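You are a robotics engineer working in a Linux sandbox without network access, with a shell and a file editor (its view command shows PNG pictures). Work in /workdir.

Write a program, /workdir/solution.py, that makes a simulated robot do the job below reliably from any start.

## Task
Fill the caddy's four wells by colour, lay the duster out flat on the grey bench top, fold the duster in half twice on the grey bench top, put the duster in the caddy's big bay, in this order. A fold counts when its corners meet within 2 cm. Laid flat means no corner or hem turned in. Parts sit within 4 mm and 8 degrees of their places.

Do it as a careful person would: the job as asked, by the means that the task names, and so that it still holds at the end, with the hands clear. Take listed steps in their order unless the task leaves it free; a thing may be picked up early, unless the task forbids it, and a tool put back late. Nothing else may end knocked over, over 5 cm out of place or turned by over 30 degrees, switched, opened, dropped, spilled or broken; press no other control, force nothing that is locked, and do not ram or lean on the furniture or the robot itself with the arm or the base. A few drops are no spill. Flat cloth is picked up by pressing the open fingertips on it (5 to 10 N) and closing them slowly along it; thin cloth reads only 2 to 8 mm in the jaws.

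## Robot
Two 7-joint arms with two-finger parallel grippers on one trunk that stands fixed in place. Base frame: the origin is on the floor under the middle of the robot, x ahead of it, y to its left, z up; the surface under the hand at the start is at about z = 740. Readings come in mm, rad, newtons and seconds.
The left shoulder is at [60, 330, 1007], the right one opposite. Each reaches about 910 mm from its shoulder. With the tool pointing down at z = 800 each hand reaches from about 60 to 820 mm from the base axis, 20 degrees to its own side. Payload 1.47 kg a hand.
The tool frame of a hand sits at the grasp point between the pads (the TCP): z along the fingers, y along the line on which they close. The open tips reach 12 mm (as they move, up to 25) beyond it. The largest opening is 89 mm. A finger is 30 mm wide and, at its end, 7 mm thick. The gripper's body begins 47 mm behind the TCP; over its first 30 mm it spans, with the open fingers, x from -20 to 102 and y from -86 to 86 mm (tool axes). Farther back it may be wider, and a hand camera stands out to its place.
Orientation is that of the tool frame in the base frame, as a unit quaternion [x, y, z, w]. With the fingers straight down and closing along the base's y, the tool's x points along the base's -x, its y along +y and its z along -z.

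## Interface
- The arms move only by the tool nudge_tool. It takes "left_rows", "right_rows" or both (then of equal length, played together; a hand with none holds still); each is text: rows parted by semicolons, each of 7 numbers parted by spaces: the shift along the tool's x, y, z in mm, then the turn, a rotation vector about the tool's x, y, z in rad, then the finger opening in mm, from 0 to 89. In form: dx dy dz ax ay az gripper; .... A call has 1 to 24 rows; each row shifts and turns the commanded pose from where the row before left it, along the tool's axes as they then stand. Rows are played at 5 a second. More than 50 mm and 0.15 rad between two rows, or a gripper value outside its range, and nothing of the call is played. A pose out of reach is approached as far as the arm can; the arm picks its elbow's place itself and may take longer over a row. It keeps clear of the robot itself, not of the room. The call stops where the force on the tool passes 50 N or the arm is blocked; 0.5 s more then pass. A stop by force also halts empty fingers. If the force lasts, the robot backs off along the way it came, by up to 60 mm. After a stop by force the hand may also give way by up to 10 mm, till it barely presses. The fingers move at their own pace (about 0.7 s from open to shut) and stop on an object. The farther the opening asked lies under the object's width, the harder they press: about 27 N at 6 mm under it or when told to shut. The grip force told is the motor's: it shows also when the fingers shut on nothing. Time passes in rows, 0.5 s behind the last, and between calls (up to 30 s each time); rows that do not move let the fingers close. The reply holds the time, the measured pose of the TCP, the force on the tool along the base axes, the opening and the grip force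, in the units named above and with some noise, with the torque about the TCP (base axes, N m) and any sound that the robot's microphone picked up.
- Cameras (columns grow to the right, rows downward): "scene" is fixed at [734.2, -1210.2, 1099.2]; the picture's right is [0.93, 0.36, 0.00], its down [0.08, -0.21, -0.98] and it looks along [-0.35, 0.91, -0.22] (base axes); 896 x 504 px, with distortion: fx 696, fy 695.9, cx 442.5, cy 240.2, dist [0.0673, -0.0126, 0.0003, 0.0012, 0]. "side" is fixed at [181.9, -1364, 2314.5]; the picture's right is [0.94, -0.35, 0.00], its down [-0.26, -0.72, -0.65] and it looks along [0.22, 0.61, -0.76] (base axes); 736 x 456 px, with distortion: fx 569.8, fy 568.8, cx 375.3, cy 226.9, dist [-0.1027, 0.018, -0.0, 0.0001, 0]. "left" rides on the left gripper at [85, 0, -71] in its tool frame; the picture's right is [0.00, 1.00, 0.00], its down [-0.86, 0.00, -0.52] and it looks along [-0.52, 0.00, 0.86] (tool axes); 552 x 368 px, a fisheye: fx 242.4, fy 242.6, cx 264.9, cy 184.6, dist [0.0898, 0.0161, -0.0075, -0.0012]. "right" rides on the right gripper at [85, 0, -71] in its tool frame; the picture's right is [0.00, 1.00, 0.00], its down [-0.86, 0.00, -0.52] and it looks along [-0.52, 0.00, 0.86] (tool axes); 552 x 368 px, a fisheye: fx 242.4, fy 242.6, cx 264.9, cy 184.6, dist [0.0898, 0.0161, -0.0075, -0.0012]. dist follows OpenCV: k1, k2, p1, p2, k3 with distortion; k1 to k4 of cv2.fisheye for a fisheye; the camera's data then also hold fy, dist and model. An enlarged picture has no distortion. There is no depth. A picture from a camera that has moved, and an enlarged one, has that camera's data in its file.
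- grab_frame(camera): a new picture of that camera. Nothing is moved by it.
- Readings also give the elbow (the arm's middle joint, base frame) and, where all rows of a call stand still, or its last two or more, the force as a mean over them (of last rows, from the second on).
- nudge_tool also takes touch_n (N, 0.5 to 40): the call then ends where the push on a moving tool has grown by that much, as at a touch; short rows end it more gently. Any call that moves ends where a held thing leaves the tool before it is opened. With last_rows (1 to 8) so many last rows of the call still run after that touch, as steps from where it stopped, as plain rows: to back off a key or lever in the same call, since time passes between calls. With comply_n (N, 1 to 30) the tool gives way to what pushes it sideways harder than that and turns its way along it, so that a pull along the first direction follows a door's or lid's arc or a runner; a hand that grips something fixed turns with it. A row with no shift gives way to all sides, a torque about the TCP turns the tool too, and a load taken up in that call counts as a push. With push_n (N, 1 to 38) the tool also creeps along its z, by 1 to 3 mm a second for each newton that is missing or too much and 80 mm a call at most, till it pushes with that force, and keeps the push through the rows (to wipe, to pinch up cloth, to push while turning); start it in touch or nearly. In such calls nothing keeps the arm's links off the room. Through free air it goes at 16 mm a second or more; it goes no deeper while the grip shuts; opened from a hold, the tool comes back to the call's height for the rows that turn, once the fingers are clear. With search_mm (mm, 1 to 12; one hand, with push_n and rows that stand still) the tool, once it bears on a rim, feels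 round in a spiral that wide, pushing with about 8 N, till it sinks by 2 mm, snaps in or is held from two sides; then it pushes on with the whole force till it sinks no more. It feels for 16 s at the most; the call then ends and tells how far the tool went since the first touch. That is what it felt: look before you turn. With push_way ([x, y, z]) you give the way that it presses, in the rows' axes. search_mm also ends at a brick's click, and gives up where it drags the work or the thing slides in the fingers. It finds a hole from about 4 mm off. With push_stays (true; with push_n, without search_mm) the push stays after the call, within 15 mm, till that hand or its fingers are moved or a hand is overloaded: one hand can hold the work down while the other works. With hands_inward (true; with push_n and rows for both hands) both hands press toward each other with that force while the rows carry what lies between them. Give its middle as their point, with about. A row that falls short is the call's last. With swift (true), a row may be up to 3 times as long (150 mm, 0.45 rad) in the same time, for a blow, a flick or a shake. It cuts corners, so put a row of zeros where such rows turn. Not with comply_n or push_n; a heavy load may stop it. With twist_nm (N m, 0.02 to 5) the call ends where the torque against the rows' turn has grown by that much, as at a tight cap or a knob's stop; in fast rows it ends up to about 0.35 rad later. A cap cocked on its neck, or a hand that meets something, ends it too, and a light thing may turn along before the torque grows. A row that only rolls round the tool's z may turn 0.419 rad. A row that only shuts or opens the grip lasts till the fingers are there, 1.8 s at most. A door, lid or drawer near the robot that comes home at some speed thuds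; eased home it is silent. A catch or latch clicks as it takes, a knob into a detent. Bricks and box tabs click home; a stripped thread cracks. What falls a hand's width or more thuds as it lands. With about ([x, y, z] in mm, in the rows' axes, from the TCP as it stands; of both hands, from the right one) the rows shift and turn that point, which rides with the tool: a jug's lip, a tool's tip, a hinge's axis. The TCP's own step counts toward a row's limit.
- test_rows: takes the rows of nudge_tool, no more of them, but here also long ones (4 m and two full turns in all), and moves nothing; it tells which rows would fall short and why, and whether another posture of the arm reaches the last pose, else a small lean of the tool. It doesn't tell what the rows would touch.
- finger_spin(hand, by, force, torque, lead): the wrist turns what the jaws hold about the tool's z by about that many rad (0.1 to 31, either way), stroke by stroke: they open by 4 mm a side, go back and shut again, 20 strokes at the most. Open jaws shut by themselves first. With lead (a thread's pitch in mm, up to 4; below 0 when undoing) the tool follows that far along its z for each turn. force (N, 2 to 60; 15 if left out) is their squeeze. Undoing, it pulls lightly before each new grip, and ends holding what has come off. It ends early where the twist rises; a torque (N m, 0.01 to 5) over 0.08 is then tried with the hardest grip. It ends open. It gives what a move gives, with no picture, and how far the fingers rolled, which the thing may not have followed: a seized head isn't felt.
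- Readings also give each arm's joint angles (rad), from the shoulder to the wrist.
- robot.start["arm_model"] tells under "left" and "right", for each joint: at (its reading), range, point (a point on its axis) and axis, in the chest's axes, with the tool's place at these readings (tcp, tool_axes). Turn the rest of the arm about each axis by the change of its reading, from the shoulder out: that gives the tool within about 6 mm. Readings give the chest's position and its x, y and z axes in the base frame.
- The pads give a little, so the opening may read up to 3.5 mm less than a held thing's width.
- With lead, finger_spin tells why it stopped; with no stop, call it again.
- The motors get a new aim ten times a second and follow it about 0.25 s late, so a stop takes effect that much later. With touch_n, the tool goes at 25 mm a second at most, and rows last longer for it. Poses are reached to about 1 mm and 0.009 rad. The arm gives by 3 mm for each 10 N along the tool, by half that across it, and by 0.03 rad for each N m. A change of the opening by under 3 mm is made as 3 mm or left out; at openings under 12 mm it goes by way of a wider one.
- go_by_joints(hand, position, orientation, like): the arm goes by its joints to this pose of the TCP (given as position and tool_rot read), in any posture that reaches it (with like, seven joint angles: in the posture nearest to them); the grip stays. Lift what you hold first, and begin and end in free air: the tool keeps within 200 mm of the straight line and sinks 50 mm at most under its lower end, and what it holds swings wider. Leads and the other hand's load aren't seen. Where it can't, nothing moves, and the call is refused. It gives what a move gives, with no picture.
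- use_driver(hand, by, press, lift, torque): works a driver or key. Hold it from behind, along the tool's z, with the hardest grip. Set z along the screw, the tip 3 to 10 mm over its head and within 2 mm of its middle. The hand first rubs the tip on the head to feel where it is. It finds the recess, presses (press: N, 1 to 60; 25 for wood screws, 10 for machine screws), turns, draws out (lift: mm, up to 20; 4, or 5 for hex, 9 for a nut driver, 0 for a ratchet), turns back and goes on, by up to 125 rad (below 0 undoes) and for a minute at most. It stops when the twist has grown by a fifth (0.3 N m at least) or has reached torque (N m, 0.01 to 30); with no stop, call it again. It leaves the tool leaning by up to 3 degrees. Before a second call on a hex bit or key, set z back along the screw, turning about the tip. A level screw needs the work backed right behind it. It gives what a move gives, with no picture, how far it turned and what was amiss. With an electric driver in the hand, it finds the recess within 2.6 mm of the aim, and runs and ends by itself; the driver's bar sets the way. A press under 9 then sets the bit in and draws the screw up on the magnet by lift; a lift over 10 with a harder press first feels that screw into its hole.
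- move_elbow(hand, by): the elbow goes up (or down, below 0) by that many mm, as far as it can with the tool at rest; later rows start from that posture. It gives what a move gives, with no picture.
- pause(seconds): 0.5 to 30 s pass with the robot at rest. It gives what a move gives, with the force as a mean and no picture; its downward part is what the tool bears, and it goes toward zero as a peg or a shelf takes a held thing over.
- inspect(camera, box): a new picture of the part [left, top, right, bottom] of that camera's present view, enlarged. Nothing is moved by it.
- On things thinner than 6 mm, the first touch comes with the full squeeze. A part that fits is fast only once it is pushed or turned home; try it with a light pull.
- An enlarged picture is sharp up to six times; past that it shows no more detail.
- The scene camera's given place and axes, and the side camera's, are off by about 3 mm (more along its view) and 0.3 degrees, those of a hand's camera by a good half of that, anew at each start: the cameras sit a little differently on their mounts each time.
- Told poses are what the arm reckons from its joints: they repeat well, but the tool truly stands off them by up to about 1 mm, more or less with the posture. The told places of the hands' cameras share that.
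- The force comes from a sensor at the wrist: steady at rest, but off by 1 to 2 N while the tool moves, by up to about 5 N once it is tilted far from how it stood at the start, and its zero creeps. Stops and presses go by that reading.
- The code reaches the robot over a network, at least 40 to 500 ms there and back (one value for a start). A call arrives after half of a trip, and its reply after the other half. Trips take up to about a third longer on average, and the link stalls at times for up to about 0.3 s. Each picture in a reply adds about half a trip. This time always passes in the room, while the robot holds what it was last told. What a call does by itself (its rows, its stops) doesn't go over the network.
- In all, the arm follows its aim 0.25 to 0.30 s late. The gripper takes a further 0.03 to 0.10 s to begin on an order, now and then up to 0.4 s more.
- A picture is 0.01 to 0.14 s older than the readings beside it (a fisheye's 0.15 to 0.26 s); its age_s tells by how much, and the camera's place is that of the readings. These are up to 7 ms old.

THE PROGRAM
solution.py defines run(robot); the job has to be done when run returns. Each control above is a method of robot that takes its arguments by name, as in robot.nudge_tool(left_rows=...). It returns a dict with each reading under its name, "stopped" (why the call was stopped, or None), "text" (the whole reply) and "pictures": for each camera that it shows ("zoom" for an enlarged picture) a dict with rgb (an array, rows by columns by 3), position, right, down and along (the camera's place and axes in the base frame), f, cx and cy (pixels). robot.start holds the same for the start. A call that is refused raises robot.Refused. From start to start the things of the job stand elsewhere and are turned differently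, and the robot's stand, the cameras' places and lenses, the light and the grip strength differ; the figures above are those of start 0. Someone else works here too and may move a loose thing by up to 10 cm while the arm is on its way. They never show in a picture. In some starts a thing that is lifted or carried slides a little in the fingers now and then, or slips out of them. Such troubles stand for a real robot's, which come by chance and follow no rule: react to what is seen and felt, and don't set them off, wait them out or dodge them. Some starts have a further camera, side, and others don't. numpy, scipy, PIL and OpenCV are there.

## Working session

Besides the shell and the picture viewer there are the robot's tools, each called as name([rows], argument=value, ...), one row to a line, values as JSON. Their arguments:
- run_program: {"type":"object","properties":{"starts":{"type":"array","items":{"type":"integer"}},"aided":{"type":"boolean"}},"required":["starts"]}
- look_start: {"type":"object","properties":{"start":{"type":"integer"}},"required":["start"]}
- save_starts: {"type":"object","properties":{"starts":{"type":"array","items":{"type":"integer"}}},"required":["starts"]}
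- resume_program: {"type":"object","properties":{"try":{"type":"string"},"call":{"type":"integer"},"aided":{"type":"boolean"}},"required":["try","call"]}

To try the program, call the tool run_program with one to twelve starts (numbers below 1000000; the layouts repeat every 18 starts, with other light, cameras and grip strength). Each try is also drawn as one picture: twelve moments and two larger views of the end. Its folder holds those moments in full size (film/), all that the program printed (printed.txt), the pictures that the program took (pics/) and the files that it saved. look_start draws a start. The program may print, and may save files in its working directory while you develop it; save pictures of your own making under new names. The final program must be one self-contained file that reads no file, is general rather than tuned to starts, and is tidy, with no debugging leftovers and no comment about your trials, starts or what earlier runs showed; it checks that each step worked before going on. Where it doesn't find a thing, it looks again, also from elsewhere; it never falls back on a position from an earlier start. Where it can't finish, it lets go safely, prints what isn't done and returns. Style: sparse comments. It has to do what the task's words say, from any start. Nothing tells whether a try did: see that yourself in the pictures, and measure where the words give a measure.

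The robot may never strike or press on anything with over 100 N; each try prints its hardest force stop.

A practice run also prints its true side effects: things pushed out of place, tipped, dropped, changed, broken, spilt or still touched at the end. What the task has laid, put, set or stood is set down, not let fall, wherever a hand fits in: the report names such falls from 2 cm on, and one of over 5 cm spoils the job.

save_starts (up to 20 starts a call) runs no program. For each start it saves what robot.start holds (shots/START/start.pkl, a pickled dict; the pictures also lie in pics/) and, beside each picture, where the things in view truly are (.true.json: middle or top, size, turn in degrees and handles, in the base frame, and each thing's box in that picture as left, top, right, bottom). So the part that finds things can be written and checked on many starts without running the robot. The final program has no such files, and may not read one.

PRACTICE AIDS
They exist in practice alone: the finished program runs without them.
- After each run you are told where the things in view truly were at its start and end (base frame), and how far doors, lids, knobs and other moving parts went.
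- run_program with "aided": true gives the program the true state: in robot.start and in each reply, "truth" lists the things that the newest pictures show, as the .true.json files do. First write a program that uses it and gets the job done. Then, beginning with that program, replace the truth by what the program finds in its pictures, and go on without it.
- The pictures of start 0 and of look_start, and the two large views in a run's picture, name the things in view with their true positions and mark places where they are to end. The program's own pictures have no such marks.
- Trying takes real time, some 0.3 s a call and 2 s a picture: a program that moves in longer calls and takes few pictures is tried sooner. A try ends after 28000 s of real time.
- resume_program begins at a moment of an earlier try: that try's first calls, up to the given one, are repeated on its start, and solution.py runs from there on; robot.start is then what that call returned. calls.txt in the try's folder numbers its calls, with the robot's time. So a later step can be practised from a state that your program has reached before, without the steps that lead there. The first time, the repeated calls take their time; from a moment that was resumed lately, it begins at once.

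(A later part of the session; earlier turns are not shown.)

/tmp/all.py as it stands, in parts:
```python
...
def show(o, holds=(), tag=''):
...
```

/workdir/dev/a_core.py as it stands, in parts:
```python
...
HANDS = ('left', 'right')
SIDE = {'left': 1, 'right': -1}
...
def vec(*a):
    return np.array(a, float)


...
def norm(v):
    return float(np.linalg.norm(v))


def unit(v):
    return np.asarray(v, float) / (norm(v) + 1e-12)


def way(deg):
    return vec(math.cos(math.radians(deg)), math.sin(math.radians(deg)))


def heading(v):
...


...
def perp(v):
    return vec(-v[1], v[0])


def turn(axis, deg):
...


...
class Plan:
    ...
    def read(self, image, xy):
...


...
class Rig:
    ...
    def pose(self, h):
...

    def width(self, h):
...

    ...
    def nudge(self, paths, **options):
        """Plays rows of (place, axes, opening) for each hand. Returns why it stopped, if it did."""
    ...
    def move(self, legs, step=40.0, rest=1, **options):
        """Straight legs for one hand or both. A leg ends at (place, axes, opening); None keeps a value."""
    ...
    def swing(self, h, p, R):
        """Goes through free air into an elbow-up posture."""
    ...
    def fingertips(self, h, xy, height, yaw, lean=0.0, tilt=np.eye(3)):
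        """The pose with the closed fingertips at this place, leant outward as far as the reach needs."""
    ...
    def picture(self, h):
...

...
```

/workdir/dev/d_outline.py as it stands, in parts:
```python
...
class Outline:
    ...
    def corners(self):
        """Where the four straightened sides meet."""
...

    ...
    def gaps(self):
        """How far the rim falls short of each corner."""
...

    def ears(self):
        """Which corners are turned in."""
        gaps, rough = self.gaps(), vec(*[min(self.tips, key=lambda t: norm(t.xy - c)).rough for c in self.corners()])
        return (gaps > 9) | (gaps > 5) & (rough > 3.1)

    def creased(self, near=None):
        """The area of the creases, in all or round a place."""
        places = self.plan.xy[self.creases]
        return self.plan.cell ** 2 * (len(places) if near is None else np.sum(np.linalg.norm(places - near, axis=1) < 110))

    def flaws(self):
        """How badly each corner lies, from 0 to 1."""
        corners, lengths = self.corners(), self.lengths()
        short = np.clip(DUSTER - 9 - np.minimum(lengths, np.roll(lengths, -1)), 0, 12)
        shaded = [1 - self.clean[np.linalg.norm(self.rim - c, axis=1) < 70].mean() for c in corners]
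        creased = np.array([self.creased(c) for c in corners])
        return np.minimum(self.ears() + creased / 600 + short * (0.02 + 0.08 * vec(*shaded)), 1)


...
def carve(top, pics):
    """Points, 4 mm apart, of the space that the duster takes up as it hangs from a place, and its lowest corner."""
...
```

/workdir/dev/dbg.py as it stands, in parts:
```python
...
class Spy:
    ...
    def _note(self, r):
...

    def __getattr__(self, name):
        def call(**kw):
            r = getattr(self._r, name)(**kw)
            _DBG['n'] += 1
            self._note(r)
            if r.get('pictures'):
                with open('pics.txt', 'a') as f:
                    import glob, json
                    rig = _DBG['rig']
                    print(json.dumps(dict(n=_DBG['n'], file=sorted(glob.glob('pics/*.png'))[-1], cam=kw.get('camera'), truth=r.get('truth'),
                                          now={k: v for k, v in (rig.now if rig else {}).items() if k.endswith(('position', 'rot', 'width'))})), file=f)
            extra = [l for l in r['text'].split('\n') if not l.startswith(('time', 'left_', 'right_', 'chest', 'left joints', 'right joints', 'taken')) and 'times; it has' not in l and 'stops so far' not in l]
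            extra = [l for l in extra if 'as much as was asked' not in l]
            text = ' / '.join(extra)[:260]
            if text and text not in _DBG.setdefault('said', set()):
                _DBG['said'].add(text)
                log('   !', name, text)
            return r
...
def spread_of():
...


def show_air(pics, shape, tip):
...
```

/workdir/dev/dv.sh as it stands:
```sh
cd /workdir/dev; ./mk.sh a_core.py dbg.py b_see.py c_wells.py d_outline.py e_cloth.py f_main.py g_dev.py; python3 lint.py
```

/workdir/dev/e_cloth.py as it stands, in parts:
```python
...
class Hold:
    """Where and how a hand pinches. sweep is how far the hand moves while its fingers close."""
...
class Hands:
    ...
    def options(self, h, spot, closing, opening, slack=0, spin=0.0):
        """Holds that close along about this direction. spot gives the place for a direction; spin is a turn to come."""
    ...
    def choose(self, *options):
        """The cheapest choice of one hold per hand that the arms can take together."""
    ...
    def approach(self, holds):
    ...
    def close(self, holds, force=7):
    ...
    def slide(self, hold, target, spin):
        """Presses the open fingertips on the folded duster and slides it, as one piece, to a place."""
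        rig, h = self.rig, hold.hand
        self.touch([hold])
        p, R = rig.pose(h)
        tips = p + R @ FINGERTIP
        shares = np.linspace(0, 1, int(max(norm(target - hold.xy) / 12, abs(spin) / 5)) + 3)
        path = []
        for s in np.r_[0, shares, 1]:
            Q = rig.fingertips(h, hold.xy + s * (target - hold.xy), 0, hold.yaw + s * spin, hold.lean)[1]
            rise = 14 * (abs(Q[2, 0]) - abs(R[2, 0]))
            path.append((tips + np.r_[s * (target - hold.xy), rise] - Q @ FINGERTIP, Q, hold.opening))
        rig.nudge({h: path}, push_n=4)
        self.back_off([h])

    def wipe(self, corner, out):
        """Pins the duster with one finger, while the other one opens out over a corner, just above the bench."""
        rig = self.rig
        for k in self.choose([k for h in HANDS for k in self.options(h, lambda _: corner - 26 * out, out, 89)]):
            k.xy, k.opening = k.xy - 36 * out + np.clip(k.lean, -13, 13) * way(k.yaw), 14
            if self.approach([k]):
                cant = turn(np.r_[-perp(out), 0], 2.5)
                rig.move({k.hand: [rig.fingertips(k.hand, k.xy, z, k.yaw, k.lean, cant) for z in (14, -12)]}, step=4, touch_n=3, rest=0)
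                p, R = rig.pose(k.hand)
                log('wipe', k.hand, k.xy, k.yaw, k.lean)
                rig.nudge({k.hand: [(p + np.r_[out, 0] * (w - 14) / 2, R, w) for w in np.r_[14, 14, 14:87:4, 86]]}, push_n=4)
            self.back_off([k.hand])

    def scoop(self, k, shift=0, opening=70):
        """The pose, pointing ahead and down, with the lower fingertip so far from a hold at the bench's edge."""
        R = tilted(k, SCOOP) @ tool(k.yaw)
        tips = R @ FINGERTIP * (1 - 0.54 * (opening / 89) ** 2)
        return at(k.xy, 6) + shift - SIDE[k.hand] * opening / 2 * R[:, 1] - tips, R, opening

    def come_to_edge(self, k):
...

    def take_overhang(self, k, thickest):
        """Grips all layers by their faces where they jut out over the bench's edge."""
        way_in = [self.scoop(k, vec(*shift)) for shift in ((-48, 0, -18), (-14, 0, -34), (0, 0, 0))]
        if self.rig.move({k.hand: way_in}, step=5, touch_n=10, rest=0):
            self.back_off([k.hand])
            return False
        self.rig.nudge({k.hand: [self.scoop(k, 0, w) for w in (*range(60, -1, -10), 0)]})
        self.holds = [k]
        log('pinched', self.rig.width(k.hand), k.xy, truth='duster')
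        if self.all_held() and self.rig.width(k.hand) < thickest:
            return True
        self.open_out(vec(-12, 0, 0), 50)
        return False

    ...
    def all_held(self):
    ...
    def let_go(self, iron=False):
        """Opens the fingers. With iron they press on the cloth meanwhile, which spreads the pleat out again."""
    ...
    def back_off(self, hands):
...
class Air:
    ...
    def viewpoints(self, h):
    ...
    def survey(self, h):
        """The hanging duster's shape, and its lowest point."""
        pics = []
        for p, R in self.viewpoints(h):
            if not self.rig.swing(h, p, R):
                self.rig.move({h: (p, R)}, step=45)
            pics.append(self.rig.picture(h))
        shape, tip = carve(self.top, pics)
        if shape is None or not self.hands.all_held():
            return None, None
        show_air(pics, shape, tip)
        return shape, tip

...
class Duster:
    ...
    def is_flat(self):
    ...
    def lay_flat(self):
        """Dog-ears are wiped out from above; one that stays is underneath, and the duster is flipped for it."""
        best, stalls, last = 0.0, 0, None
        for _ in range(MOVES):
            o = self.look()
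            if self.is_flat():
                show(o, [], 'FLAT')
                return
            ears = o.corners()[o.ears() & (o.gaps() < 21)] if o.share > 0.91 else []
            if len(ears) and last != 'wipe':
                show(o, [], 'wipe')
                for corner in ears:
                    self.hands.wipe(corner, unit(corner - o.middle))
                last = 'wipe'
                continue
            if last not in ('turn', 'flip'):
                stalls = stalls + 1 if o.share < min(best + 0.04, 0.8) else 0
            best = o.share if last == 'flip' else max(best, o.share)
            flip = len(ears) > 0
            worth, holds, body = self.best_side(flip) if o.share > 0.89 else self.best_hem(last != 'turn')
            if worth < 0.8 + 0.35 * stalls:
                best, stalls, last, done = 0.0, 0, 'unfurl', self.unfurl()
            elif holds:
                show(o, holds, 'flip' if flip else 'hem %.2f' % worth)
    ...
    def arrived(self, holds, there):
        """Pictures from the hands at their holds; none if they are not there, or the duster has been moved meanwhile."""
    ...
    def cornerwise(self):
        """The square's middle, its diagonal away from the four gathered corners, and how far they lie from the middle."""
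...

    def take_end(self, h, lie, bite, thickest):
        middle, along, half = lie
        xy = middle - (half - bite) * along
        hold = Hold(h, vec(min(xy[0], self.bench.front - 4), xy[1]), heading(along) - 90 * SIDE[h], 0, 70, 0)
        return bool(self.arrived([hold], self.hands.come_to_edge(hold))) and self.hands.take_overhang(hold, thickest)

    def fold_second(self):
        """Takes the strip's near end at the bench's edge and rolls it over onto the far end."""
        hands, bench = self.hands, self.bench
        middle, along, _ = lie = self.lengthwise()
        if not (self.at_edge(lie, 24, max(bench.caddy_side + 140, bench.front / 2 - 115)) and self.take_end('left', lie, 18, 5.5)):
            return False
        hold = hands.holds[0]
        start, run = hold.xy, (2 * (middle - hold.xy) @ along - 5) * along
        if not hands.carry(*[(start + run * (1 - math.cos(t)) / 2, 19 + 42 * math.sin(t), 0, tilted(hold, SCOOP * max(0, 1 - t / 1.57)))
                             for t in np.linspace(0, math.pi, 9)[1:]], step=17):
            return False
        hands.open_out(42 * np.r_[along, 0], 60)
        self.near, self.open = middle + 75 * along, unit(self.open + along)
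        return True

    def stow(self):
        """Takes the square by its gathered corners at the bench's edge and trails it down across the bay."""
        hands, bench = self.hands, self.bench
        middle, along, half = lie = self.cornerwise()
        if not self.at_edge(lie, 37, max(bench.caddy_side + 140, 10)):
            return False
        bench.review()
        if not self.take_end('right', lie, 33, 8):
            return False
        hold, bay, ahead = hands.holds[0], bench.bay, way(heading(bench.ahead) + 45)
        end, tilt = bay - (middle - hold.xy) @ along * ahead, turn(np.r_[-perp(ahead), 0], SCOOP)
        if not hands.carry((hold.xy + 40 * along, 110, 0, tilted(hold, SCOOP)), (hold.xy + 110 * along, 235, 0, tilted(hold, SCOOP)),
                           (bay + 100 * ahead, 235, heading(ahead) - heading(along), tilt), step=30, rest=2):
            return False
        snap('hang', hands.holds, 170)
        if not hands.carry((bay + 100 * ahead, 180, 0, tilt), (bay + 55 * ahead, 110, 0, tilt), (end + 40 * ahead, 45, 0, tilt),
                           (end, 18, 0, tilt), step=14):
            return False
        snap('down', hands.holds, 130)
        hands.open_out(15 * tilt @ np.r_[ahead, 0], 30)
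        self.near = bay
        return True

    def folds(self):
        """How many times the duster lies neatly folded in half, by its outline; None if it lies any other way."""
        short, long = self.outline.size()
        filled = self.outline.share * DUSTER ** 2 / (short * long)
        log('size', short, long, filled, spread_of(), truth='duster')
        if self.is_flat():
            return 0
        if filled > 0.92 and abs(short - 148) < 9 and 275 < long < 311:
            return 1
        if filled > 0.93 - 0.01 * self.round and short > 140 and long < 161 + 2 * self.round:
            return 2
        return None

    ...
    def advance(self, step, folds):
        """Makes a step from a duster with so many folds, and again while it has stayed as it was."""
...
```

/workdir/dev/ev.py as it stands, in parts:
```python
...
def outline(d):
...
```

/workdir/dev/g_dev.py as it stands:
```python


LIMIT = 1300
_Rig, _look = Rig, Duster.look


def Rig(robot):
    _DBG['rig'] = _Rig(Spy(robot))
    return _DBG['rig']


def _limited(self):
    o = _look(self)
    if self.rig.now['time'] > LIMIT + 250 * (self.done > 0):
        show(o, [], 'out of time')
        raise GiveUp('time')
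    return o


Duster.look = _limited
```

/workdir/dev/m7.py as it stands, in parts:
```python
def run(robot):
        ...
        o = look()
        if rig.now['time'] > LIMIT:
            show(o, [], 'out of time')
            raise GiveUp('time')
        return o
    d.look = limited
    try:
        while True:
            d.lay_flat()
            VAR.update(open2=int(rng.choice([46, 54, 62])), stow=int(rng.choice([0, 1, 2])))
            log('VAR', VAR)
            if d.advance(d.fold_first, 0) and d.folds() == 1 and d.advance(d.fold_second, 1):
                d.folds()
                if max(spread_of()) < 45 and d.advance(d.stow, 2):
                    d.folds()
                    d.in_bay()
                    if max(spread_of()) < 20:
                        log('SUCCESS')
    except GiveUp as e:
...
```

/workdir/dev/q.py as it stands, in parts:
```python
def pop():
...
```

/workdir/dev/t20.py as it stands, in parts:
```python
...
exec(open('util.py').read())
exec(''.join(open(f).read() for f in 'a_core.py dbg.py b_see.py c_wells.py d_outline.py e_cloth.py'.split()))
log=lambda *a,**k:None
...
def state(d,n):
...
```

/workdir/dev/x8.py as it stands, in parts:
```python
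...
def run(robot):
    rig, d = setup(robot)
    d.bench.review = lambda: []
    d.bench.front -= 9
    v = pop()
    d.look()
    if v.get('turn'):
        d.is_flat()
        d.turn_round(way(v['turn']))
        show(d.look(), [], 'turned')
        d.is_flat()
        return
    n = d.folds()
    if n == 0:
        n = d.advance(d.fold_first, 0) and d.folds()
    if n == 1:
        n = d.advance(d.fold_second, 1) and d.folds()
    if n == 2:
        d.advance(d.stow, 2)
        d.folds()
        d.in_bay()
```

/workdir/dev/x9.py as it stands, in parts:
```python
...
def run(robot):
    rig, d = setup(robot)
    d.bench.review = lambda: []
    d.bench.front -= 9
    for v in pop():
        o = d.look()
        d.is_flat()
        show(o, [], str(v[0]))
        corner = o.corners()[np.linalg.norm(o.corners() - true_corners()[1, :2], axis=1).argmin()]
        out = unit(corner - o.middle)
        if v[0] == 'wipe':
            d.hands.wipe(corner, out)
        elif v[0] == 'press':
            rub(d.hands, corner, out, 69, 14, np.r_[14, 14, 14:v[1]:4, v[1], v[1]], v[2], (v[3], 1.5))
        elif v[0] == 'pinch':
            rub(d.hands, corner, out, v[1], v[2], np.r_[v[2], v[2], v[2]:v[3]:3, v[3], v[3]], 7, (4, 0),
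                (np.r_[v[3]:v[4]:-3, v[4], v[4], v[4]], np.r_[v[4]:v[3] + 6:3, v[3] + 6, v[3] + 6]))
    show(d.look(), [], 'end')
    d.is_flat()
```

```bash
cd /workdir/dev; python3 - <<'E'
s=open('e_cloth.py').read()
def rep(a,b):
    global s
    assert s.count(a)==1,(s.count(a),a)
    s=s.replace(a,b)
rep('''        pics = []
        for p, R in self.viewpoints(h):
            if not self.rig.swing(h, p, R):
                self.rig.move({h: (p, R)}, step=45)
            pics.append(self.rig.picture(h))
        shape, tip = carve(self.top, pics)
        if shape is None or not self.hands.all_held():
            return None, None
        show_air(pics, shape, tip)
''','''        views, pics = list(self.viewpoints(h)), {}
        for i in (0, 1, 2, 1, 0):
            if i not in pics and self.rig.swing(h, *views[i]):
                pics[i] = self.rig.picture(h)
        shape, tip = carve(self.top, pics.values())
        if shape is None or not self.hands.all_held():
            return None, None
        show_air(pics.values(), shape, tip)
        log('views', list(pics))
''')
rep('def scoop(self, k, shift=0, opening=70):','def scoop(self, k, shift=0, opening=76):')
rep('''    def take_overhang(self, k, thickest):
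        """Grips all layers by their faces where they jut out over the bench's edge."""
        way_in = [self.scoop(k, vec(*shift)) for shift in ((-48, 0, -18), (-14, 0, -34), (0, 0, 0))]
''','''    def take_overhang(self, k, thinnest, thickest):
        """Grips all layers by their faces where they jut out, lifting them from close by the bench's edge."""
        way_in = [self.scoop(k, vec(x, 0, z)) for x, z in ((-48, -18), (-16, -37), (-1, -37), (-1, -30), (0, 0))]
''')
rep("for w in (*range(60, -1, -10), 0)]})","for w in (*range(70, -1, -10), 0)]})")
rep("if self.all_held() and self.rig.width(k.hand) < thickest:\n            return True\n        self.open_out","if thinnest < self.rig.width(k.hand) < thickest:\n            return True\n        self.open_out")
rep('''    def take_end(self, h, lie, bite, thickest):
        middle, along, half = lie
        xy = middle - (half - bite) * along
        hold = Hold(h, vec(min(xy[0], self.bench.front - 4), xy[1]), heading(along) - 90 * SIDE[h], 0, 70, 0)
        return bool(self.arrived([hold], self.hands.come_to_edge(hold))) and self.hands.take_overhang(hold, thickest)
''','''    def take_end(self, h, lie, *thickness):
        middle, along, _ = lie
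        hold = Hold(h, middle + along * (self.bench.front - 5 - middle[0]) / along[0], heading(along) - 90 * SIDE[h], 0, 76, 0)
        return bool(self.arrived([hold], self.hands.come_to_edge(hold))) and self.hands.take_overhang(hold, *thickness)
''')
rep("self.take_end('left', lie, 18, 5.5)","self.take_end('left', lie, 2.35, 5.5)")
rep("self.take_end('right', lie, 33, 8)","self.take_end('right', lie, 3.8, 8)")
rep("        middle, along, half = lie = self.cornerwise()","        middle, along, _ = lie = self.cornerwise()")
rep("and short > 140 and long < 161 + 2 * self.round:","and short > 140 and long < 161 + 2 * self.round and self.outline.creased() < 1300:")
rep("log('size', short, long, filled, spread_of(), truth='duster')","log('size', short, long, filled, spread_of(), self.outline.creased(), truth='duster')")
rep("Presses the open fingertips on the folded duster","Presses the open fingertips on the duster")
rep("(2 * (middle - hold.xy) @ along - 5) * along","(2 * (middle - hold.xy) @ along - 10) * along")
open('e_cloth.py','w').write(s)
s=open('dbg.py').read()
rep("            self._note(r)\n            if r.get","            self._note(r)\n            if r.get('left_elbow', (0, 0))[1] > 505:\n                log('ELBOW', name, r['left_elbow'])\n            if r.get")
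open('dbg.py','w').write(s)
s=open('x9.py').read()
rep("    for v in pop():\n","    d.lay_flat()\n    for v in pop():\n")
s+='''    n = d.advance(d.fold_first, 0) and d.folds()
    if n == 1:
        n = d.advance(d.fold_second, 1) and d.folds()
'''
open('x9.py','w').write(s)
E
cat > t33.py <<'E'
exec(open('t20.py').read().split("if __name__")[0])
out=[]
for d in sorted(glob.glob('/workdir/runs/060_start*')+glob.glob('/workdir/runs/055_start*')):
    for l in open(d+'/log.txt'):
        if ' size ' in l and float(l.split()[5])<170:
            n=int(l.split()[0][1:]); D,t=state(d,n); out.append('%s:%d=%d'%(d[-2:],n,D.outline.creased()))
print(' '.join(out))
E
python3 t33.py; echo '[[["pinch",38,12,30,0]]]' > queue.json; ./mk.sh a_core.py dbg.py b_see.py c_wells.py d_outline.py e_cloth.py x0.py q.py x9.py; python3 lint.py
```

```text
53:323=4 53:331=4 53:348=22 56:215=11 56:224=0 56:241=11 59:206=605 59:215=792 59:232=697 61:217=472 61:225=373 61:232=378 61:249=605 63:203=22 63:211=166 63:228=0 64:464=609 64:472=972 64:489=1147 65:209=0 65:218=173 65:235=67 66:211=2360 66:220=2355 66:237=6228 66:424=18 66:433=65 66:450=0 69:325=452 69:334=497 69:351=504 70:298=0 70:307=56 70:324=27 71:354=207 71:363=265 71:380=216 72:533=389 72:542=540 72:559=285 74:179=335 74:188=742 74:205=407
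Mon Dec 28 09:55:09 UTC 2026
never used Wells
never used locate_front
never used fill
never used put_away
```

resume_program(try="055_start62", call=145, aided=true)

```text
start 62: the program ran to its end; ended at 617 s after 106 calls; force stops 0; side effects: none; picture: runs/062_start62/film.png
truly, at the start (base frame, mm): screen spray middle [492.0, -357.0, 800.0], turned 153.0 degrees; swab tube middle [437.0, 70.0, 789.0], turned -46.0 degrees; dust brush middle [427.0, -100.0, 790.0], turned -77.0 degrees; polish jar middle [513.0, 111.0, 768.0], turned -4.0 degrees; duster middle [623.0, 407.0, 763.0], its own corners [[648.0, 505.0, 745.0], [681.0, 422.0, 743.0], [524.0, 328.0, 741.0], [613.0, 468.0, 742.0]], 23% lying open; grey bench top top [735.0, 170.0, 740.0], turned -90.0 degrees; caddy's big bay top [588.0, -175.0, 744.0], turned -90.0 degrees; cleaning caddy middle [620.0, -175.0, 755.0], turned -90.0 degrees
truly, at the end (base frame, mm): screen spray middle [718.0, -102.0, 804.0], turned 156.0 degrees; swab tube middle [718.0, -152.0, 793.0], turned -93.0 degrees; dust brush middle [718.0, -192.0, 794.0], turned -108.0 degrees; polish jar middle [718.0, -242.0, 772.0], turned -48.0 degrees; duster middle [591.0, 79.0, 745.0], its own corners [[666.0, 9.0, 747.0], [658.0, 13.0, 755.0], [659.0, 15.0, 741.0], [658.0, 11.0, 745.0]], 27% lying open; grey bench top top [735.0, 170.0, 740.0], turned -90.0 degrees; caddy's big bay top [589.0, -175.0, 744.0], turned -90.0 degrees; new port board middle [518.0, -685.0, 757.0], turned -90.0 degrees; scrap tray middle [575.0, -548.0, 752.0], turned 0.0 degrees; spares board middle [575.0, -685.0, 748.0], turned -90.0 degrees; fresh battery middle [601.0, -685.0, 757.0], turned -90.0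 degrees
```

```bash
cd /workdir; cut -c1-190 runs/062_start62/log.txt | grep -v -E "side|touch|straighten|astray"; ls runs/062_start62/*keep*
```

```text
[3 314s 916w] flat? 0.94 [290. 293. 286. 288.] [13.  6.  5.  0.] 96.8 (1.00 0.39 0.10 0.07) | TRUE 446,-19,741 725,11,741 729,280,746 440,274,741 0.98
[3 314s 916w] >> wipe
[6 326s 932w] wipe right [697.5  44.6] 47.1 9
[10 339s 966w] flat? 0.93 [291. 291. 285. 289.] [11.  7.  4.  3.] 87.8 (1.00 0.42 0.12 0.06) | TRUE 446,-19,741 726,11,741 729,280,746 440,274,741 0.98
[10 339s 966w] >> flip
[14 353s 1002w] pinched (2.60 3.20)
[16 360s 1031w] taut 20.1 209.8 True 2.60 3.20
[18 360s 1036w] hang2 | TRUE 556,53,1026 572,33,806 612,293,787 555,266,1025 0.19
[25 381s 1105w] >> hem 1.60
[29 395s 1143w] pinched (2.60 2.60)
[31 402s 1172w] taut 19.0 209.7 True 2.60 2.60
[32 402s 1175w] hang2 | TRUE 613,2,813 554,45,1038 555,269,1026 611,292,795 0.2
[38 419s 1250w] >> hem 2.33
[42 434s 1290w] pinched (1.90 2.60)
[44 440s 1325w] taut 16.1 211.2 True 2.60 1.90
[45 440s 1328w] hang2 | TRUE 588,40,1035 542,56,788 521,330,819 590,271,1027 0.18
[51 458s 1401w] flat? 0.94 [290. 290. 290. 292.] [ 3.  0.  5. 11.] 330.8 (0.04 0.11 0.06 1.00) | TRUE 723,1,741 442,18,751 440,300,744 732,293,742 0.99
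[51 458s 1401w] >> wipe
[53 465s 1411w] wipe left [474.9  53.2] -46.8 0
[57 475s 1444w] flat? 0.95 [290. 290. 289. 293.] [3. 1. 6. 5.] 94.5 (0.04 0.10 0.07 0.07) | TRUE 723,1,741 434,13,750 440,300,744 732,293,742 0.99
[57 475s 1444w] >> FLAT
[57 475s 1444w] VAR ((pinch 38 12 30 0))
[59 477s 1449w] flat? 0.95 [289. 290. 290. 293.] [2. 1. 7. 5.] 92.2 (0.06 0.07 0.04 0.11) | TRUE 723,1,741 434,13,750 440,300,744 732,293,742 0.99
[59 477s 1449w] >> pinch
[63 487s 1472w] wiped | TRUE 723,1,741 431,8,742 440,300,744 732,293,742 0.99
[66 508s 1555w] pinched 2.60 | TRUE 719,-4,741 442,17,740 432,292,743 725,288,742 0.98
[68 512s 1573w] pressed | TRUE 718,-5,741 430,8,740 432,292,743 725,288,743 0.98
[71 518s 1586w] >> end
[71 518s 1586w] flat? 0.95 [291. 289. 291. 293.] [2. 1. 6. 6.] 42.8 (0.07 0.10 0.01 0.03) | TRUE 718,-5,741 426,3,746 432,292,743 725,288,743 0.99
[74 523s 1598w] centre left [574.8 268.9] 88.7 [-147.5  149. ] 1.20 | TRUE 718,-5,741 426,3,746 432,292,743 725,288,743 0.99
[74 523s 1598w] centre right [569.2  18.3] 88.7 [-148.  148.] 1.30 | TRUE 718,-5,741 426,3,746 432,292,743 725,288,743 0.99
[77 544s 1679w] pinched (3.20 2.90)
[85 570s 1769w] >> fold_first
[85 570s 1769w] size 148.8 297.6 0.98 (5 10 291 292 294 295) 22.5 | TRUE 582,1,750 578,4,741 579,296,743 583,295,746 0.51
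[85 570s 1769w] edge [-0.7 71. ] -89.5
[92 588s 1824w] >> fold_second
[92 588s 1824w] size 148.9 294.6 0.98 (6 12 285 286 291 293) 9.00 | TRUE 368,-2,739 375,3,730 660,15,743 659,10,746 0.51
[92 588s 1824w] edge [-0.1 -0.4] -2.26
[98 603s 1865w] pinched 2.90 [381.   72.6] | TRUE 366,-2,761 364,4,749 656,16,743 655,11,746 0.5
[103 616s 1920w] >> fold_second
[103 616s 1920w] size 148.9 150.2 0.99 (6 8 10 11 12 14) 470.2 | TRUE 666,9,747 658,13,755 659,15,741 658,11,745 0.27
runs/062_start62/v11_63_keep.png
runs/062_start62/v12_66_keep.png
runs/062_start62/v13_68_keep.png
```

```bash
cd /workdir/dev; python3 - <<'E'
s=open('e_cloth.py').read()
def rep(a,b):
    global s
    assert s.count(a)==1,(s.count(a),a)
    s=s.replace(a,b)
i,j=s.index('    def wipe(self'),s.index('    def scoop(self')
s=s[:i]+'''    def wipe(self, corner, out, crimp):
        """Pins the duster with one finger while the other opens out over a corner. A crimp then bends its crease back."""
        rig, (inset, narrow, wide) = self.rig, (32, 12, 30) if crimp else (62, 14, 86)
        for k in self.choose([k for h in HANDS for k in self.options(h, lambda _: corner - 26 * out, out, 89)]):
            k.xy, k.opening = corner - inset * out + np.clip(k.lean, -13, 13) * way(k.yaw), narrow
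            cant, there = turn(np.r_[-perp(out), 0], 2.5), self.approach([k])
            if there:
                rig.move({k.hand: [rig.fingertips(k.hand, k.xy, z, k.yaw, k.lean, cant) for z in (14, -12)]}, step=4, touch_n=3, rest=0)
                p, R = rig.pose(k.hand)
                log('wipe', k.hand, k.xy, k.yaw, k.lean)
                openings = np.r_[narrow, narrow, narrow:wide:4, wide, wide]
                rig.nudge({k.hand: [(p + np.r_[out, 0] * (w - narrow) / 2, R, w) for w in openings]}, push_n=4)
            if there and crimp:
                p, R = rig.pose(k.hand)
                rig.nudge({k.hand: [(p, cant.T @ R, wide)] * 3}, push_n=7)
                k.opening = wide
                self.close([k])
                self.let_go(iron=True)
            else:
                self.back_off([k.hand])

'''+s[j:]
rep('''        """Dog-ears are wiped out from above; one that stays is underneath, and the duster is flipped for it."""''',
    '''        """Dog-ears are wiped out, and crimped if they spring up again; for one that lies underneath, the duster is flipped."""''')
rep('''            if len(ears) and last != 'wipe':
                show(o, [], 'wipe')
                for corner in ears:
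                    self.hands.wipe(corner, unit(corner - o.middle))
                last = 'wipe'
                continue
''','''            in_reach = [c for c in ears if last != 'crimp' and (last != 'wipe' or o.creased(c, 32) > 22)]
            if in_reach:
                last = 'crimp' if last == 'wipe' else 'wipe'
                show(o, [], last)
                for corner in in_reach:
                    self.hands.wipe(corner, unit(corner - o.middle), last == 'crimp')
                continue
''')
s=s.replace('in_reach = [c for c in ears','stubborn = [c for c in ears').replace('if in_reach:','if stubborn:').replace('for corner in in_reach','for corner in stubborn').replace('stubborn','treat')
open('e_cloth.py','w').write(s)
s=open('d_outline.py').read()
rep('''        gaps, rough = self.gaps(), vec(*[min(self.tips, key=lambda t: norm(t.xy - c)).rough for c in self.corners()])
        return (gaps > 9) | (gaps > 5) & (rough > 3.1)

    def creased(self, near=None):
        """The area of the creases, in all or round a place."""
        places = self.plan.xy[self.creases]
        return self.plan.cell ** 2 * (len(places) if near is None else np.sum(np.linalg.norm(places - near, axis=1) < 110))
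''','''        gaps, rough = self.gaps(), vec(*[min(self.tips, key=lambda t: norm(t.xy - c)).rough for c in self.corners()])
        shaded = vec(*[self.creased(c, 32) for c in self.corners()])
        return (gaps > 9) | (gaps > 5) & (rough > 3.1) | (gaps > 7.5) & (shaded > 22)

    def creased(self, near=(0, 0), radius=np.inf):
        """The area of the creases, in all or round a place."""
        return self.plan.cell ** 2 * np.sum(np.linalg.norm(self.plan.xy[self.creases] - near, axis=1) < radius)
''')
rep("self.creased(c) for c in corners","self.creased(c, 110) for c in corners")
open('d_outline.py','w').write(s)
E
sed -i 's/^LIMIT = 1300/LIMIT = 1150/' g_dev.py; grep -n "wipe" seq.py; sed -i "s/'wipe'/'wipe','crimp'/; s/wipe|/wipe|crimp|/" seq.py; grep -n "wipe" seq.py; ./dv.sh; cat > t34.py <<'E'
exec(open('t20.py').read().split("if __name__")[0])
for n in (302,308,502):
    D,t=state('/workdir/runs/060_start72',n); o=D.outline; print(o.ears(),o.creased(),o.flaws(),[o.creased(c,32) for c in o.corners()],D.is_flat())
E
python3 t34.py
```

```text
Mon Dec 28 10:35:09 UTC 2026
[False False  True False] 351.0 [0.3 0.1 1.  0.2] [np.float64(11.25), np.float64(0.0), np.float64(247.5), np.float64(0.0)] False
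[False False  True False] 126.0 [0.2 0.1 1.  0.2] [np.float64(9.0), np.float64(0.0), np.float64(92.25), np.float64(0.0)] False
[False False  True False] 101.25 [0.1 0.  1.  0.1] [np.float64(0.0), np.float64(0.0), np.float64(63.0), np.float64(0.0)] False
```

run_program(starts=[75,76,77,78,79,80,81,82,83,84,85,86], aided=true)

```text
start 75: the program ran to its end; ended at 1144 s after 462 calls; force stops 0; side effects: none; picture: runs/063_start75/film.png
truly, at the start (base frame, mm): screen spray middle [540.0, -475.0, 800.0], turned -111.0 degrees; swab tube middle [541.0, -168.0, 789.0], turned 96.0 degrees; dust brush middle [439.0, -160.0, 790.0], turned -111.0 degrees; polish jar middle [446.0, -286.0, 768.0], turned -95.0 degrees; duster middle [620.0, 327.0, 763.0], its own corners [[626.0, 426.0, 746.0], [672.0, 351.0, 743.0], [528.0, 239.0, 741.0], [592.0, 375.0, 781.0]], 17% lying open; grey bench top top [735.0, 20.0, 740.0], turned -90.0 degrees; caddy's big bay top [588.0, -325.0, 744.0], turned -90.0 degrees; cleaning caddy middle [620.0, -325.0, 755.0], turned -90.0 degrees
truly, at the end (base frame, mm): screen spray middle [717.0, -253.0, 804.0], turned -95.0 degrees; swab tube middle [716.0, -302.0, 793.0], turned 78.0 degrees; dust brush middle [718.0, -342.0, 794.0], turned -136.0 degrees; polish jar middle [717.0, -392.0, 772.0], turned 147.0 degrees; duster middle [578.0, -340.0, 749.0], its own corners [[512.0, -410.0, 748.0], [530.0, -396.0, 745.0], [506.0, -409.0, 754.0], [504.0, -409.0, 746.0]], 26% lying open; grey bench top top [735.0, 20.0, 740.0], turned -90.0 degrees; caddy's big bay top [588.0, -325.0, 744.0], turned -90.0 degrees; scrap tray middle [575.0, -698.0, 752.0], turned 0.0 degrees

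start 76: the program ran to its end; ended at 1191 s after 533 calls; force stops 0; side effects: none; picture: runs/063_start76/film.png
truly, at the start (base frame, mm): screen spray middle [446.0, -302.0, 800.0], turned 163.0 degrees; swab tube middle [599.0, -120.0, 789.0], turned -100.0 degrees; dust brush middle [576.0, -69.0, 790.0], turned -128.0 degrees; polish jar middle [436.0, -18.0, 768.0], turned -1.0 degrees; duster middle [532.0, 388.0, 763.0], its own corners [[545.0, 486.0, 741.0], [590.0, 412.0, 742.0], [426.0, 300.0, 741.0], [521.0, 433.0, 797.0]], 18% lying open; grey bench top top [735.0, 70.0, 740.0], turned -90.0 degrees; caddy's big bay top [588.0, -275.0, 744.0], turned -90.0 degrees; cleaning caddy middle [620.0, -275.0, 755.0], turned -90.0 degrees
truly, at the end (base frame, mm): screen spray middle [718.0, -203.0, 804.0], turned 167.0 degrees; swab tube middle [717.0, -252.0, 793.0], turned -122.0 degrees; dust brush middle [718.0, -291.0, 794.0], turned -65.0 degrees; polish jar middle [716.0, -343.0, 772.0], turned -40.0 degrees; duster middle [577.0, -290.0, 749.0], its own corners [[507.0, -356.0, 749.0], [506.0, -355.0, 745.0], [509.0, -363.0, 745.0], [508.0, -357.0, 748.0]], 24% lying open; grey bench top top [735.0, 70.0, 740.0], turned -90.0 degrees; caddy's big bay top [588.0, -275.0, 744.0], turned -90.0 degrees; scrap tray middle [575.0, -648.0, 752.0], turned 0.0 degrees; new port board middle [518.0, -785.0, 757.0], turned -90.0 degrees

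start 77: the program ran to its end; ended at 715 s after 299 calls; force stops 0; side effects: none; picture: runs/063_start77/film.png
truly, at the start (base frame, mm): screen spray middle [431.0, -284.0, 800.0], turned -145.0 degrees; swab tube middle [548.0, -404.0, 789.0], turned -22.0 degrees; dust brush middle [455.0, -135.0, 790.0], turned -103.0 degrees; polish jar middle [532.0, -22.0, 768.0], turned 9.0 degrees; duster middle [590.0, 300.0, 760.0], its own corners [[593.0, 408.0, 741.0], [645.0, 334.0, 745.0], [521.0, 185.0, 741.0], [557.0, 359.0, 742.0]], 25% lying open; grey bench top top [735.0, 120.0, 740.0], turned -90.0 degrees; caddy's big bay top [588.0, -225.0, 744.0], turned -90.0 degrees; cleaning caddy middle [620.0, -225.0, 755.0], turned -90.0 degrees
truly, at the end (base frame, mm): screen spray middle [717.0, -153.0, 804.0], turned -149.0 degrees; swab tube middle [717.0, -200.0, 793.0], turned 48.0 degrees; dust brush middle [718.0, -241.0, 794.0], turned -128.0 degrees; polish jar middle [716.0, -293.0, 772.0], turned -27.0 degrees; duster middle [576.0, -231.0, 749.0], its own corners [[505.0, -306.0, 750.0], [507.0, -293.0, 746.0], [508.0, -302.0, 745.0], [503.0, -294.0, 752.0]], 25% lying open; grey bench top top [735.0, 120.0, 740.0], turned -90.0 degrees; caddy's big bay top [588.0, -225.0, 744.0], turned -90.0 degrees; scrap tray middle [575.0, -598.0, 752.0], turned 0.0 degrees; new port board middle [518.0, -735.0, 757.0], turned -90.0 degrees

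start 78: the program ran to its end; ended at 439 s after 227 calls; force stops 0; side effects: none; picture: runs/063_start78/film.png
truly, at the start (base frame, mm): screen spray middle [516.0, -205.0, 800.0], turned -105.0 degrees; swab tube middle [574.0, -26.0, 789.0], turned -76.0 degrees; dust brush middle [637.0, -53.0, 790.0], turned -124.0 degrees; polish jar middle [535.0, -364.0, 768.0], turned -99.0 degrees; duster middle [666.0, 370.0, 761.0], its own corners [[684.0, 479.0, 748.0], [723.0, 392.0, 744.0], [567.0, 286.0, 741.0], [638.0, 406.0, 786.0]], 18% lying open; grey bench top top [835.0, 70.0, 740.0], turned -90.0 degrees; caddy's big bay top [688.0, -275.0, 744.0], turned -90.0 degrees; cleaning caddy middle [720.0, -275.0, 755.0], turned -90.0 degrees
truly, at the end (base frame, mm): screen spray middle [816.0, -203.0, 804.0], turned -121.0 degrees; swab tube middle [817.0, -251.0, 793.0], turned -106.0 degrees; dust brush middle [818.0, -292.0, 794.0], turned -110.0 degrees; polish jar middle [817.0, -342.0, 772.0], turned -96.0 degrees; duster middle [679.0, -288.0, 748.0], its own corners [[603.0, -358.0, 745.0], [616.0, -358.0, 746.0], [615.0, -356.0, 745.0], [609.0, -359.0, 751.0]], 27% lying open; grey bench top top [835.0, 70.0, 740.0], turned -90.0 degrees; caddy's big bay top [688.0, -275.0, 744.0], turned -90.0 degrees

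start 79: the program ran to its end; ended at 308 s after 205 calls; force stops 0; side effects: none; picture: runs/063_start79/film.png
truly, at the start (base frame, mm): screen spray middle [628.0, 29.0, 800.0], turned 25.0 degrees; swab tube middle [576.0, -433.0, 789.0], turned 50.0 degrees; dust brush middle [552.0, -155.0, 790.0], turned -71.0 degrees; polish jar middle [645.0, -368.0, 768.0], turned -102.0 degrees; duster middle [699.0, 365.0, 761.0], its own corners [[726.0, 457.0, 741.0], [766.0, 386.0, 745.0], [592.0, 283.0, 741.0], [672.0, 417.0, 741.0]], 23% lying open; grey bench top top [835.0, 120.0, 740.0], turned -90.0 degrees; caddy's big bay top [688.0, -225.0, 744.0], turned -90.0 degrees; cleaning caddy middle [720.0, -225.0, 755.0], turned -90.0 degrees
truly, at the end (base frame, mm): screen spray middle [817.0, -154.0, 804.0], turned -8.0 degrees; swab tube middle [818.0, -200.0, 793.0], turned 59.0 degrees; dust brush middle [528.0, -319.0, 749.0], turned 93.0 degrees; polish jar middle [817.0, -292.0, 772.0], turned -33.0 degrees; duster middle [699.0, 365.0, 761.0], its own corners [[726.0, 457.0, 741.0], [766.0, 386.0, 745.0], [592.0, 283.0, 741.0], [672.0, 417.0, 741.0]], 23% lying open; grey bench top top [835.0, 120.0, 740.0], turned -90.0 degrees; caddy's big bay top [689.0, -225.0, 744.0], turned -90.0 degrees
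Stopped: not in its well: dust brush. Not done: filling the wells, laying the duster out flat, the first fold, the second fold, putting the duster in the big bay.

start 80: the program ran to its end; ended at 469 s after 229 calls; force stops 0; side effects: none; picture: runs/063_start80/film.png
truly, at the start (base frame, mm): screen spray middle [492.0, -357.0, 800.0], turned 153.0 degrees; swab tube middle [437.0, 70.0, 789.0], turned -46.0 degrees; dust brush middle [427.0, -100.0, 790.0], turned -77.0 degrees; polish jar middle [513.0, 111.0, 768.0], turned -4.0 degrees; duster middle [623.0, 407.0, 763.0], its own corners [[648.0, 505.0, 745.0], [681.0, 422.0, 743.0], [524.0, 328.0, 741.0], [613.0, 468.0, 742.0]], 23% lying open; grey bench top top [735.0, 170.0, 740.0], turned -90.0 degrees; caddy's big bay top [588.0, -175.0, 744.0], turned -90.0 degrees; cleaning caddy middle [620.0, -175.0, 755.0], turned -90.0 degrees
truly, at the end (base frame, mm): screen spray middle [717.0, -103.0, 804.0], turned 156.0 degrees; swab tube middle [718.0, -151.0, 793.0], turned -93.0 degrees; dust brush middle [717.0, -192.0, 794.0], turned -108.0 degrees; polish jar middle [718.0, -242.0, 772.0], turned -48.0 degrees; duster middle [573.0, -184.0, 748.0], its own corners [[503.0, -256.0, 754.0], [505.0, -250.0, 745.0], [506.0, -251.0, 750.0], [507.0, -260.0, 751.0]], 27% lying open; grey bench top top [735.0, 170.0, 740.0], turned -90.0 degrees; caddy's big bay top [588.0, -175.0, 744.0], turned -90.0 degrees; new port board middle [518.0, -685.0, 757.0], turned -90.0 degrees; scrap tray middle [575.0, -548.0, 752.0], turned 0.0 degrees; spares board middle [575.0, -685.0, 748.0], turned -90.0 degrees; fresh battery middle [601.0, -685.0, 757.0], turned -90.0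 degrees

start 81: the program ran to its end; ended at 552 s after 252 calls; force stops 0; side effects: none; picture: runs/063_start81/film.png
truly, at the start (base frame, mm): screen spray middle [447.0, -119.0, 800.0], turned 83.0 degrees; swab tube middle [594.0, -116.0, 789.0], turned 49.0 degrees; dust brush middle [509.0, -175.0, 790.0], turned -83.0 degrees; polish jar middle [435.0, -305.0, 768.0], turned 42.0 degrees; duster middle [614.0, 326.0, 761.0], its own corners [[638.0, 425.0, 741.0], [677.0, 342.0, 750.0], [513.0, 245.0, 741.0], [598.0, 388.0, 741.0]], 24% lying open; grey bench top top [735.0, 20.0, 740.0], turned -90.0 degrees; caddy's big bay top [588.0, -325.0, 744.0], turned -90.0 degrees; cleaning caddy middle [620.0, -325.0, 755.0], turned -90.0 degrees
truly, at the end (base frame, mm): screen spray middle [718.0, -253.0, 804.0], turned 55.0 degrees; swab tube middle [717.0, -301.0, 793.0], turned 28.0 degrees; dust brush middle [717.0, -342.0, 794.0], turned -147.0 degrees; polish jar middle [718.0, -392.0, 772.0], turned 38.0 degrees; duster middle [578.0, -335.0, 748.0], its own corners [[508.0, -405.0, 750.0], [516.0, -407.0, 750.0], [510.0, -406.0, 745.0], [510.0, -407.0, 746.0]], 26% lying open; grey bench top top [735.0, 20.0, 740.0], turned -90.0 degrees; caddy's big bay top [588.0, -325.0, 744.0], turned -90.0 degrees; scrap tray middle [575.0, -698.0, 752.0], turned 0.0 degrees

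start 82: the program ran to its end; ended at 708 s after 321 calls; force stops 0; side effects: none; picture: runs/063_start82/film.png
truly, at the start (base frame, mm): screen spray middle [465.0, -185.0, 800.0], turned 169.0 degrees; swab tube middle [502.0, -354.0, 789.0], turned -119.0 degrees; dust brush middle [549.0, -124.0, 790.0], turned -59.0 degrees; polish jar middle [514.0, -554.0, 768.0], turned -10.0 degrees; duster middle [594.0, 250.0, 761.0], its own corners [[607.0, 351.0, 741.0], [644.0, 279.0, 748.0], [522.0, 130.0, 741.0], [567.0, 310.0, 741.0]], 25% lying open; grey bench top top [785.0, -30.0, 740.0], turned -90.0 degrees; caddy's big bay top [638.0, -375.0, 744.0], turned -90.0 degrees
truly, at the end (base frame, mm): screen spray middle [768.0, -303.0, 804.0], turned 148.0 degrees; swab tube middle [767.0, -350.0, 793.0], turned -116.0 degrees; dust brush middle [767.0, -392.0, 794.0], turned 18.0 degrees; polish jar middle [768.0, -441.0, 772.0], turned 16.0 degrees; duster middle [627.0, -388.0, 749.0], its own corners [[562.0, -459.0, 753.0], [567.0, -459.0, 761.0], [562.0, -460.0, 746.0], [561.0, -461.0, 748.0]], 26% lying open; grey bench top top [785.0, -30.0, 740.0], turned -90.0 degrees; caddy's big bay top [638.0, -375.0, 744.0], turned -90.0 degrees

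start 83: the program ran to its end; ended at 829 s after 385 calls; force stops 0; side effects: none; picture: runs/063_start83/film.png
truly, at the start (base frame, mm): screen spray middle [486.0, -485.0, 800.0], turned -165.0 degrees; swab tube middle [643.0, -188.0, 789.0], turned 140.0 degrees; dust brush middle [526.0, -213.0, 790.0], turned -86.0 degrees; polish jar middle [479.0, -413.0, 768.0], turned 139.0 degrees; duster middle [584.0, 215.0, 759.0], its own corners [[616.0, 315.0, 741.0], [649.0, 229.0, 750.0], [478.0, 126.0, 741.0], [556.0, 257.0, 741.0]], 23% lying open; grey bench top top [785.0, -30.0, 740.0], turned -90.0 degrees; caddy's big bay top [638.0, -375.0, 744.0], turned -90.0 degrees; cleaning caddy middle [670.0, -375.0, 755.0], turned -90.0 degrees
truly, at the end (base frame, mm): screen spray middle [766.0, -303.0, 804.0], turned -145.0 degrees; swab tube middle [768.0, -351.0, 793.0], turned 125.0 degrees; dust brush middle [767.0, -392.0, 794.0], turned -100.0 degrees; polish jar middle [766.0, -442.0, 772.0], turned -169.0 degrees; duster middle [629.0, -385.0, 748.0], its own corners [[561.0, -459.0, 750.0], [560.0, -453.0, 750.0], [566.0, -457.0, 754.0], [564.0, -459.0, 745.0]], 26% lying open; grey bench top top [785.0, -30.0, 740.0], turned -90.0 degrees; caddy's big bay top [638.0, -375.0, 744.0], turned -90.0 degrees

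start 84: the program ran to its end; ended at 759 s after 307 calls; force stops 0; side effects: none; picture: runs/063_start84/film.png
truly, at the start (base frame, mm): screen spray middle [345.0, -435.0, 800.0], turned 48.0 degrees; swab tube middle [496.0, -212.0, 789.0], turned 26.0 degrees; dust brush middle [439.0, -211.0, 790.0], turned -104.0 degrees; polish jar middle [330.0, -308.0, 768.0], turned -120.0 degrees; duster middle [422.0, 200.0, 760.0], its own corners [[383.0, 289.0, 742.0], [459.0, 245.0, 747.0], [390.0, 74.0, 741.0], [375.0, 252.0, 750.0]], 25% lying open; grey bench top top [635.0, -30.0, 740.0], turned -90.0 degrees; caddy's big bay top [489.0, -375.0, 744.0], turned -90.0 degrees; cleaning caddy middle [520.0, -375.0, 755.0], turned -90.0 degrees
truly, at the end (base frame, mm): screen spray middle [617.0, -303.0, 804.0], turned 147.0 degrees; swab tube middle [617.0, -351.0, 793.0], turned 10.0 degrees; dust brush middle [618.0, -392.0, 794.0], turned -111.0 degrees; polish jar middle [618.0, -443.0, 772.0], turned -24.0 degrees; duster middle [471.0, -384.0, 748.0], its own corners [[401.0, -455.0, 745.0], [410.0, -457.0, 745.0], [406.0, -457.0, 751.0], [405.0, -457.0, 748.0]], 26% lying open; grey bench top top [635.0, -30.0, 740.0], turned -90.0 degrees; caddy's big bay top [489.0, -375.0, 744.0], turned -90.0 degrees; scrap tray middle [475.0, -748.0, 752.0], turned 0.0 degrees; cleaning caddy middle [520.0, -375.0, 755.0], turned -90.0 degrees

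start 85: the program ran to its end; ended at 1154 s after 476 calls; force stops 0; side effects: none; picture: runs/063_start85/film.png
truly, at the start (base frame, mm): screen spray middle [589.0, -520.0, 800.0], turned 28.0 degrees; swab tube middle [632.0, -117.0, 789.0], turned -12.0 degrees; dust brush middle [565.0, -237.0, 790.0], turned -67.0 degrees; polish jar middle [535.0, -336.0, 768.0], turned -91.0 degrees; duster middle [706.0, 189.0, 761.0], its own corners [[664.0, 274.0, 741.0], [744.0, 245.0, 750.0], [690.0, 51.0, 741.0], [653.0, 231.0, 741.0]], 25% lying open; grey bench top top [835.0, -30.0, 740.0], turned -90.0 degrees; caddy's big bay top [688.0, -375.0, 744.0], turned -90.0 degrees
truly, at the end (base frame, mm): screen spray middle [816.0, -303.0, 804.0], turned 48.0 degrees; swab tube middle [816.0, -351.0, 793.0], turned -32.0 degrees; dust brush middle [817.0, -393.0, 794.0], turned -77.0 degrees; polish jar middle [816.0, -443.0, 772.0], turned -89.0 degrees; duster middle [679.0, 93.0, 742.0], its own corners [[532.0, -54.0, 742.0], [820.0, -51.0, 750.0], [825.0, 235.0, 741.0], [555.0, 221.0, 758.0]], 96% lying open; grey bench top top [835.0, -30.0, 740.0], turned -90.0 degrees; caddy's big bay top [688.0, -375.0, 744.0], turned -90.0 degrees
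Stopped: time. Not done: laying the duster out flat, the first fold, the second fold, putting the duster in the big bay.

start 86: the program ran to its end; ended at 473 s after 233 calls; force stops 0; side effects: none; picture: runs/063_start86/film.png
truly, at the start (base frame, mm): screen spray middle [461.0, -358.0, 800.0], turned 159.0 degrees; swab tube middle [481.0, -300.0, 789.0], turned 145.0 degrees; dust brush middle [489.0, 8.0, 790.0], turned -80.0 degrees; polish jar middle [714.0, 117.0, 768.0], turned -31.0 degrees; duster middle [623.0, 455.0, 759.0], its own corners [[649.0, 542.0, 741.0], [689.0, 471.0, 750.0], [518.0, 374.0, 741.0], [599.0, 517.0, 741.0]], 24% lying open; grey bench top top [785.0, 170.0, 740.0], turned -90.0 degrees; caddy's big bay top [638.0, -175.0, 744.0], turned -90.0 degrees; cleaning caddy middle [670.0, -175.0, 755.0], turned -90.0 degrees
truly, at the end (base frame, mm): screen spray middle [767.0, -104.0, 804.0], turned 164.0 degrees; swab tube middle [768.0, -150.0, 793.0], turned 101.0 degrees; dust brush middle [767.0, -192.0, 794.0], turned -119.0 degrees; polish jar middle [768.0, -241.0, 772.0], turned -65.0 degrees; duster middle [624.0, -184.0, 748.0], its own corners [[560.0, -258.0, 746.0], [565.0, -259.0, 745.0], [567.0, -258.0, 751.0], [561.0, -259.0, 747.0]], 26% lying open; grey bench top top [785.0, 170.0, 740.0], turned -90.0 degrees; caddy's big bay top [638.0, -175.0, 744.0], turned -90.0 degrees; new port board middle [568.0, -685.0, 757.0], turned -90.0 degrees; scrap tray middle [625.0, -548.0, 752.0], turned 0.0 degrees
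```

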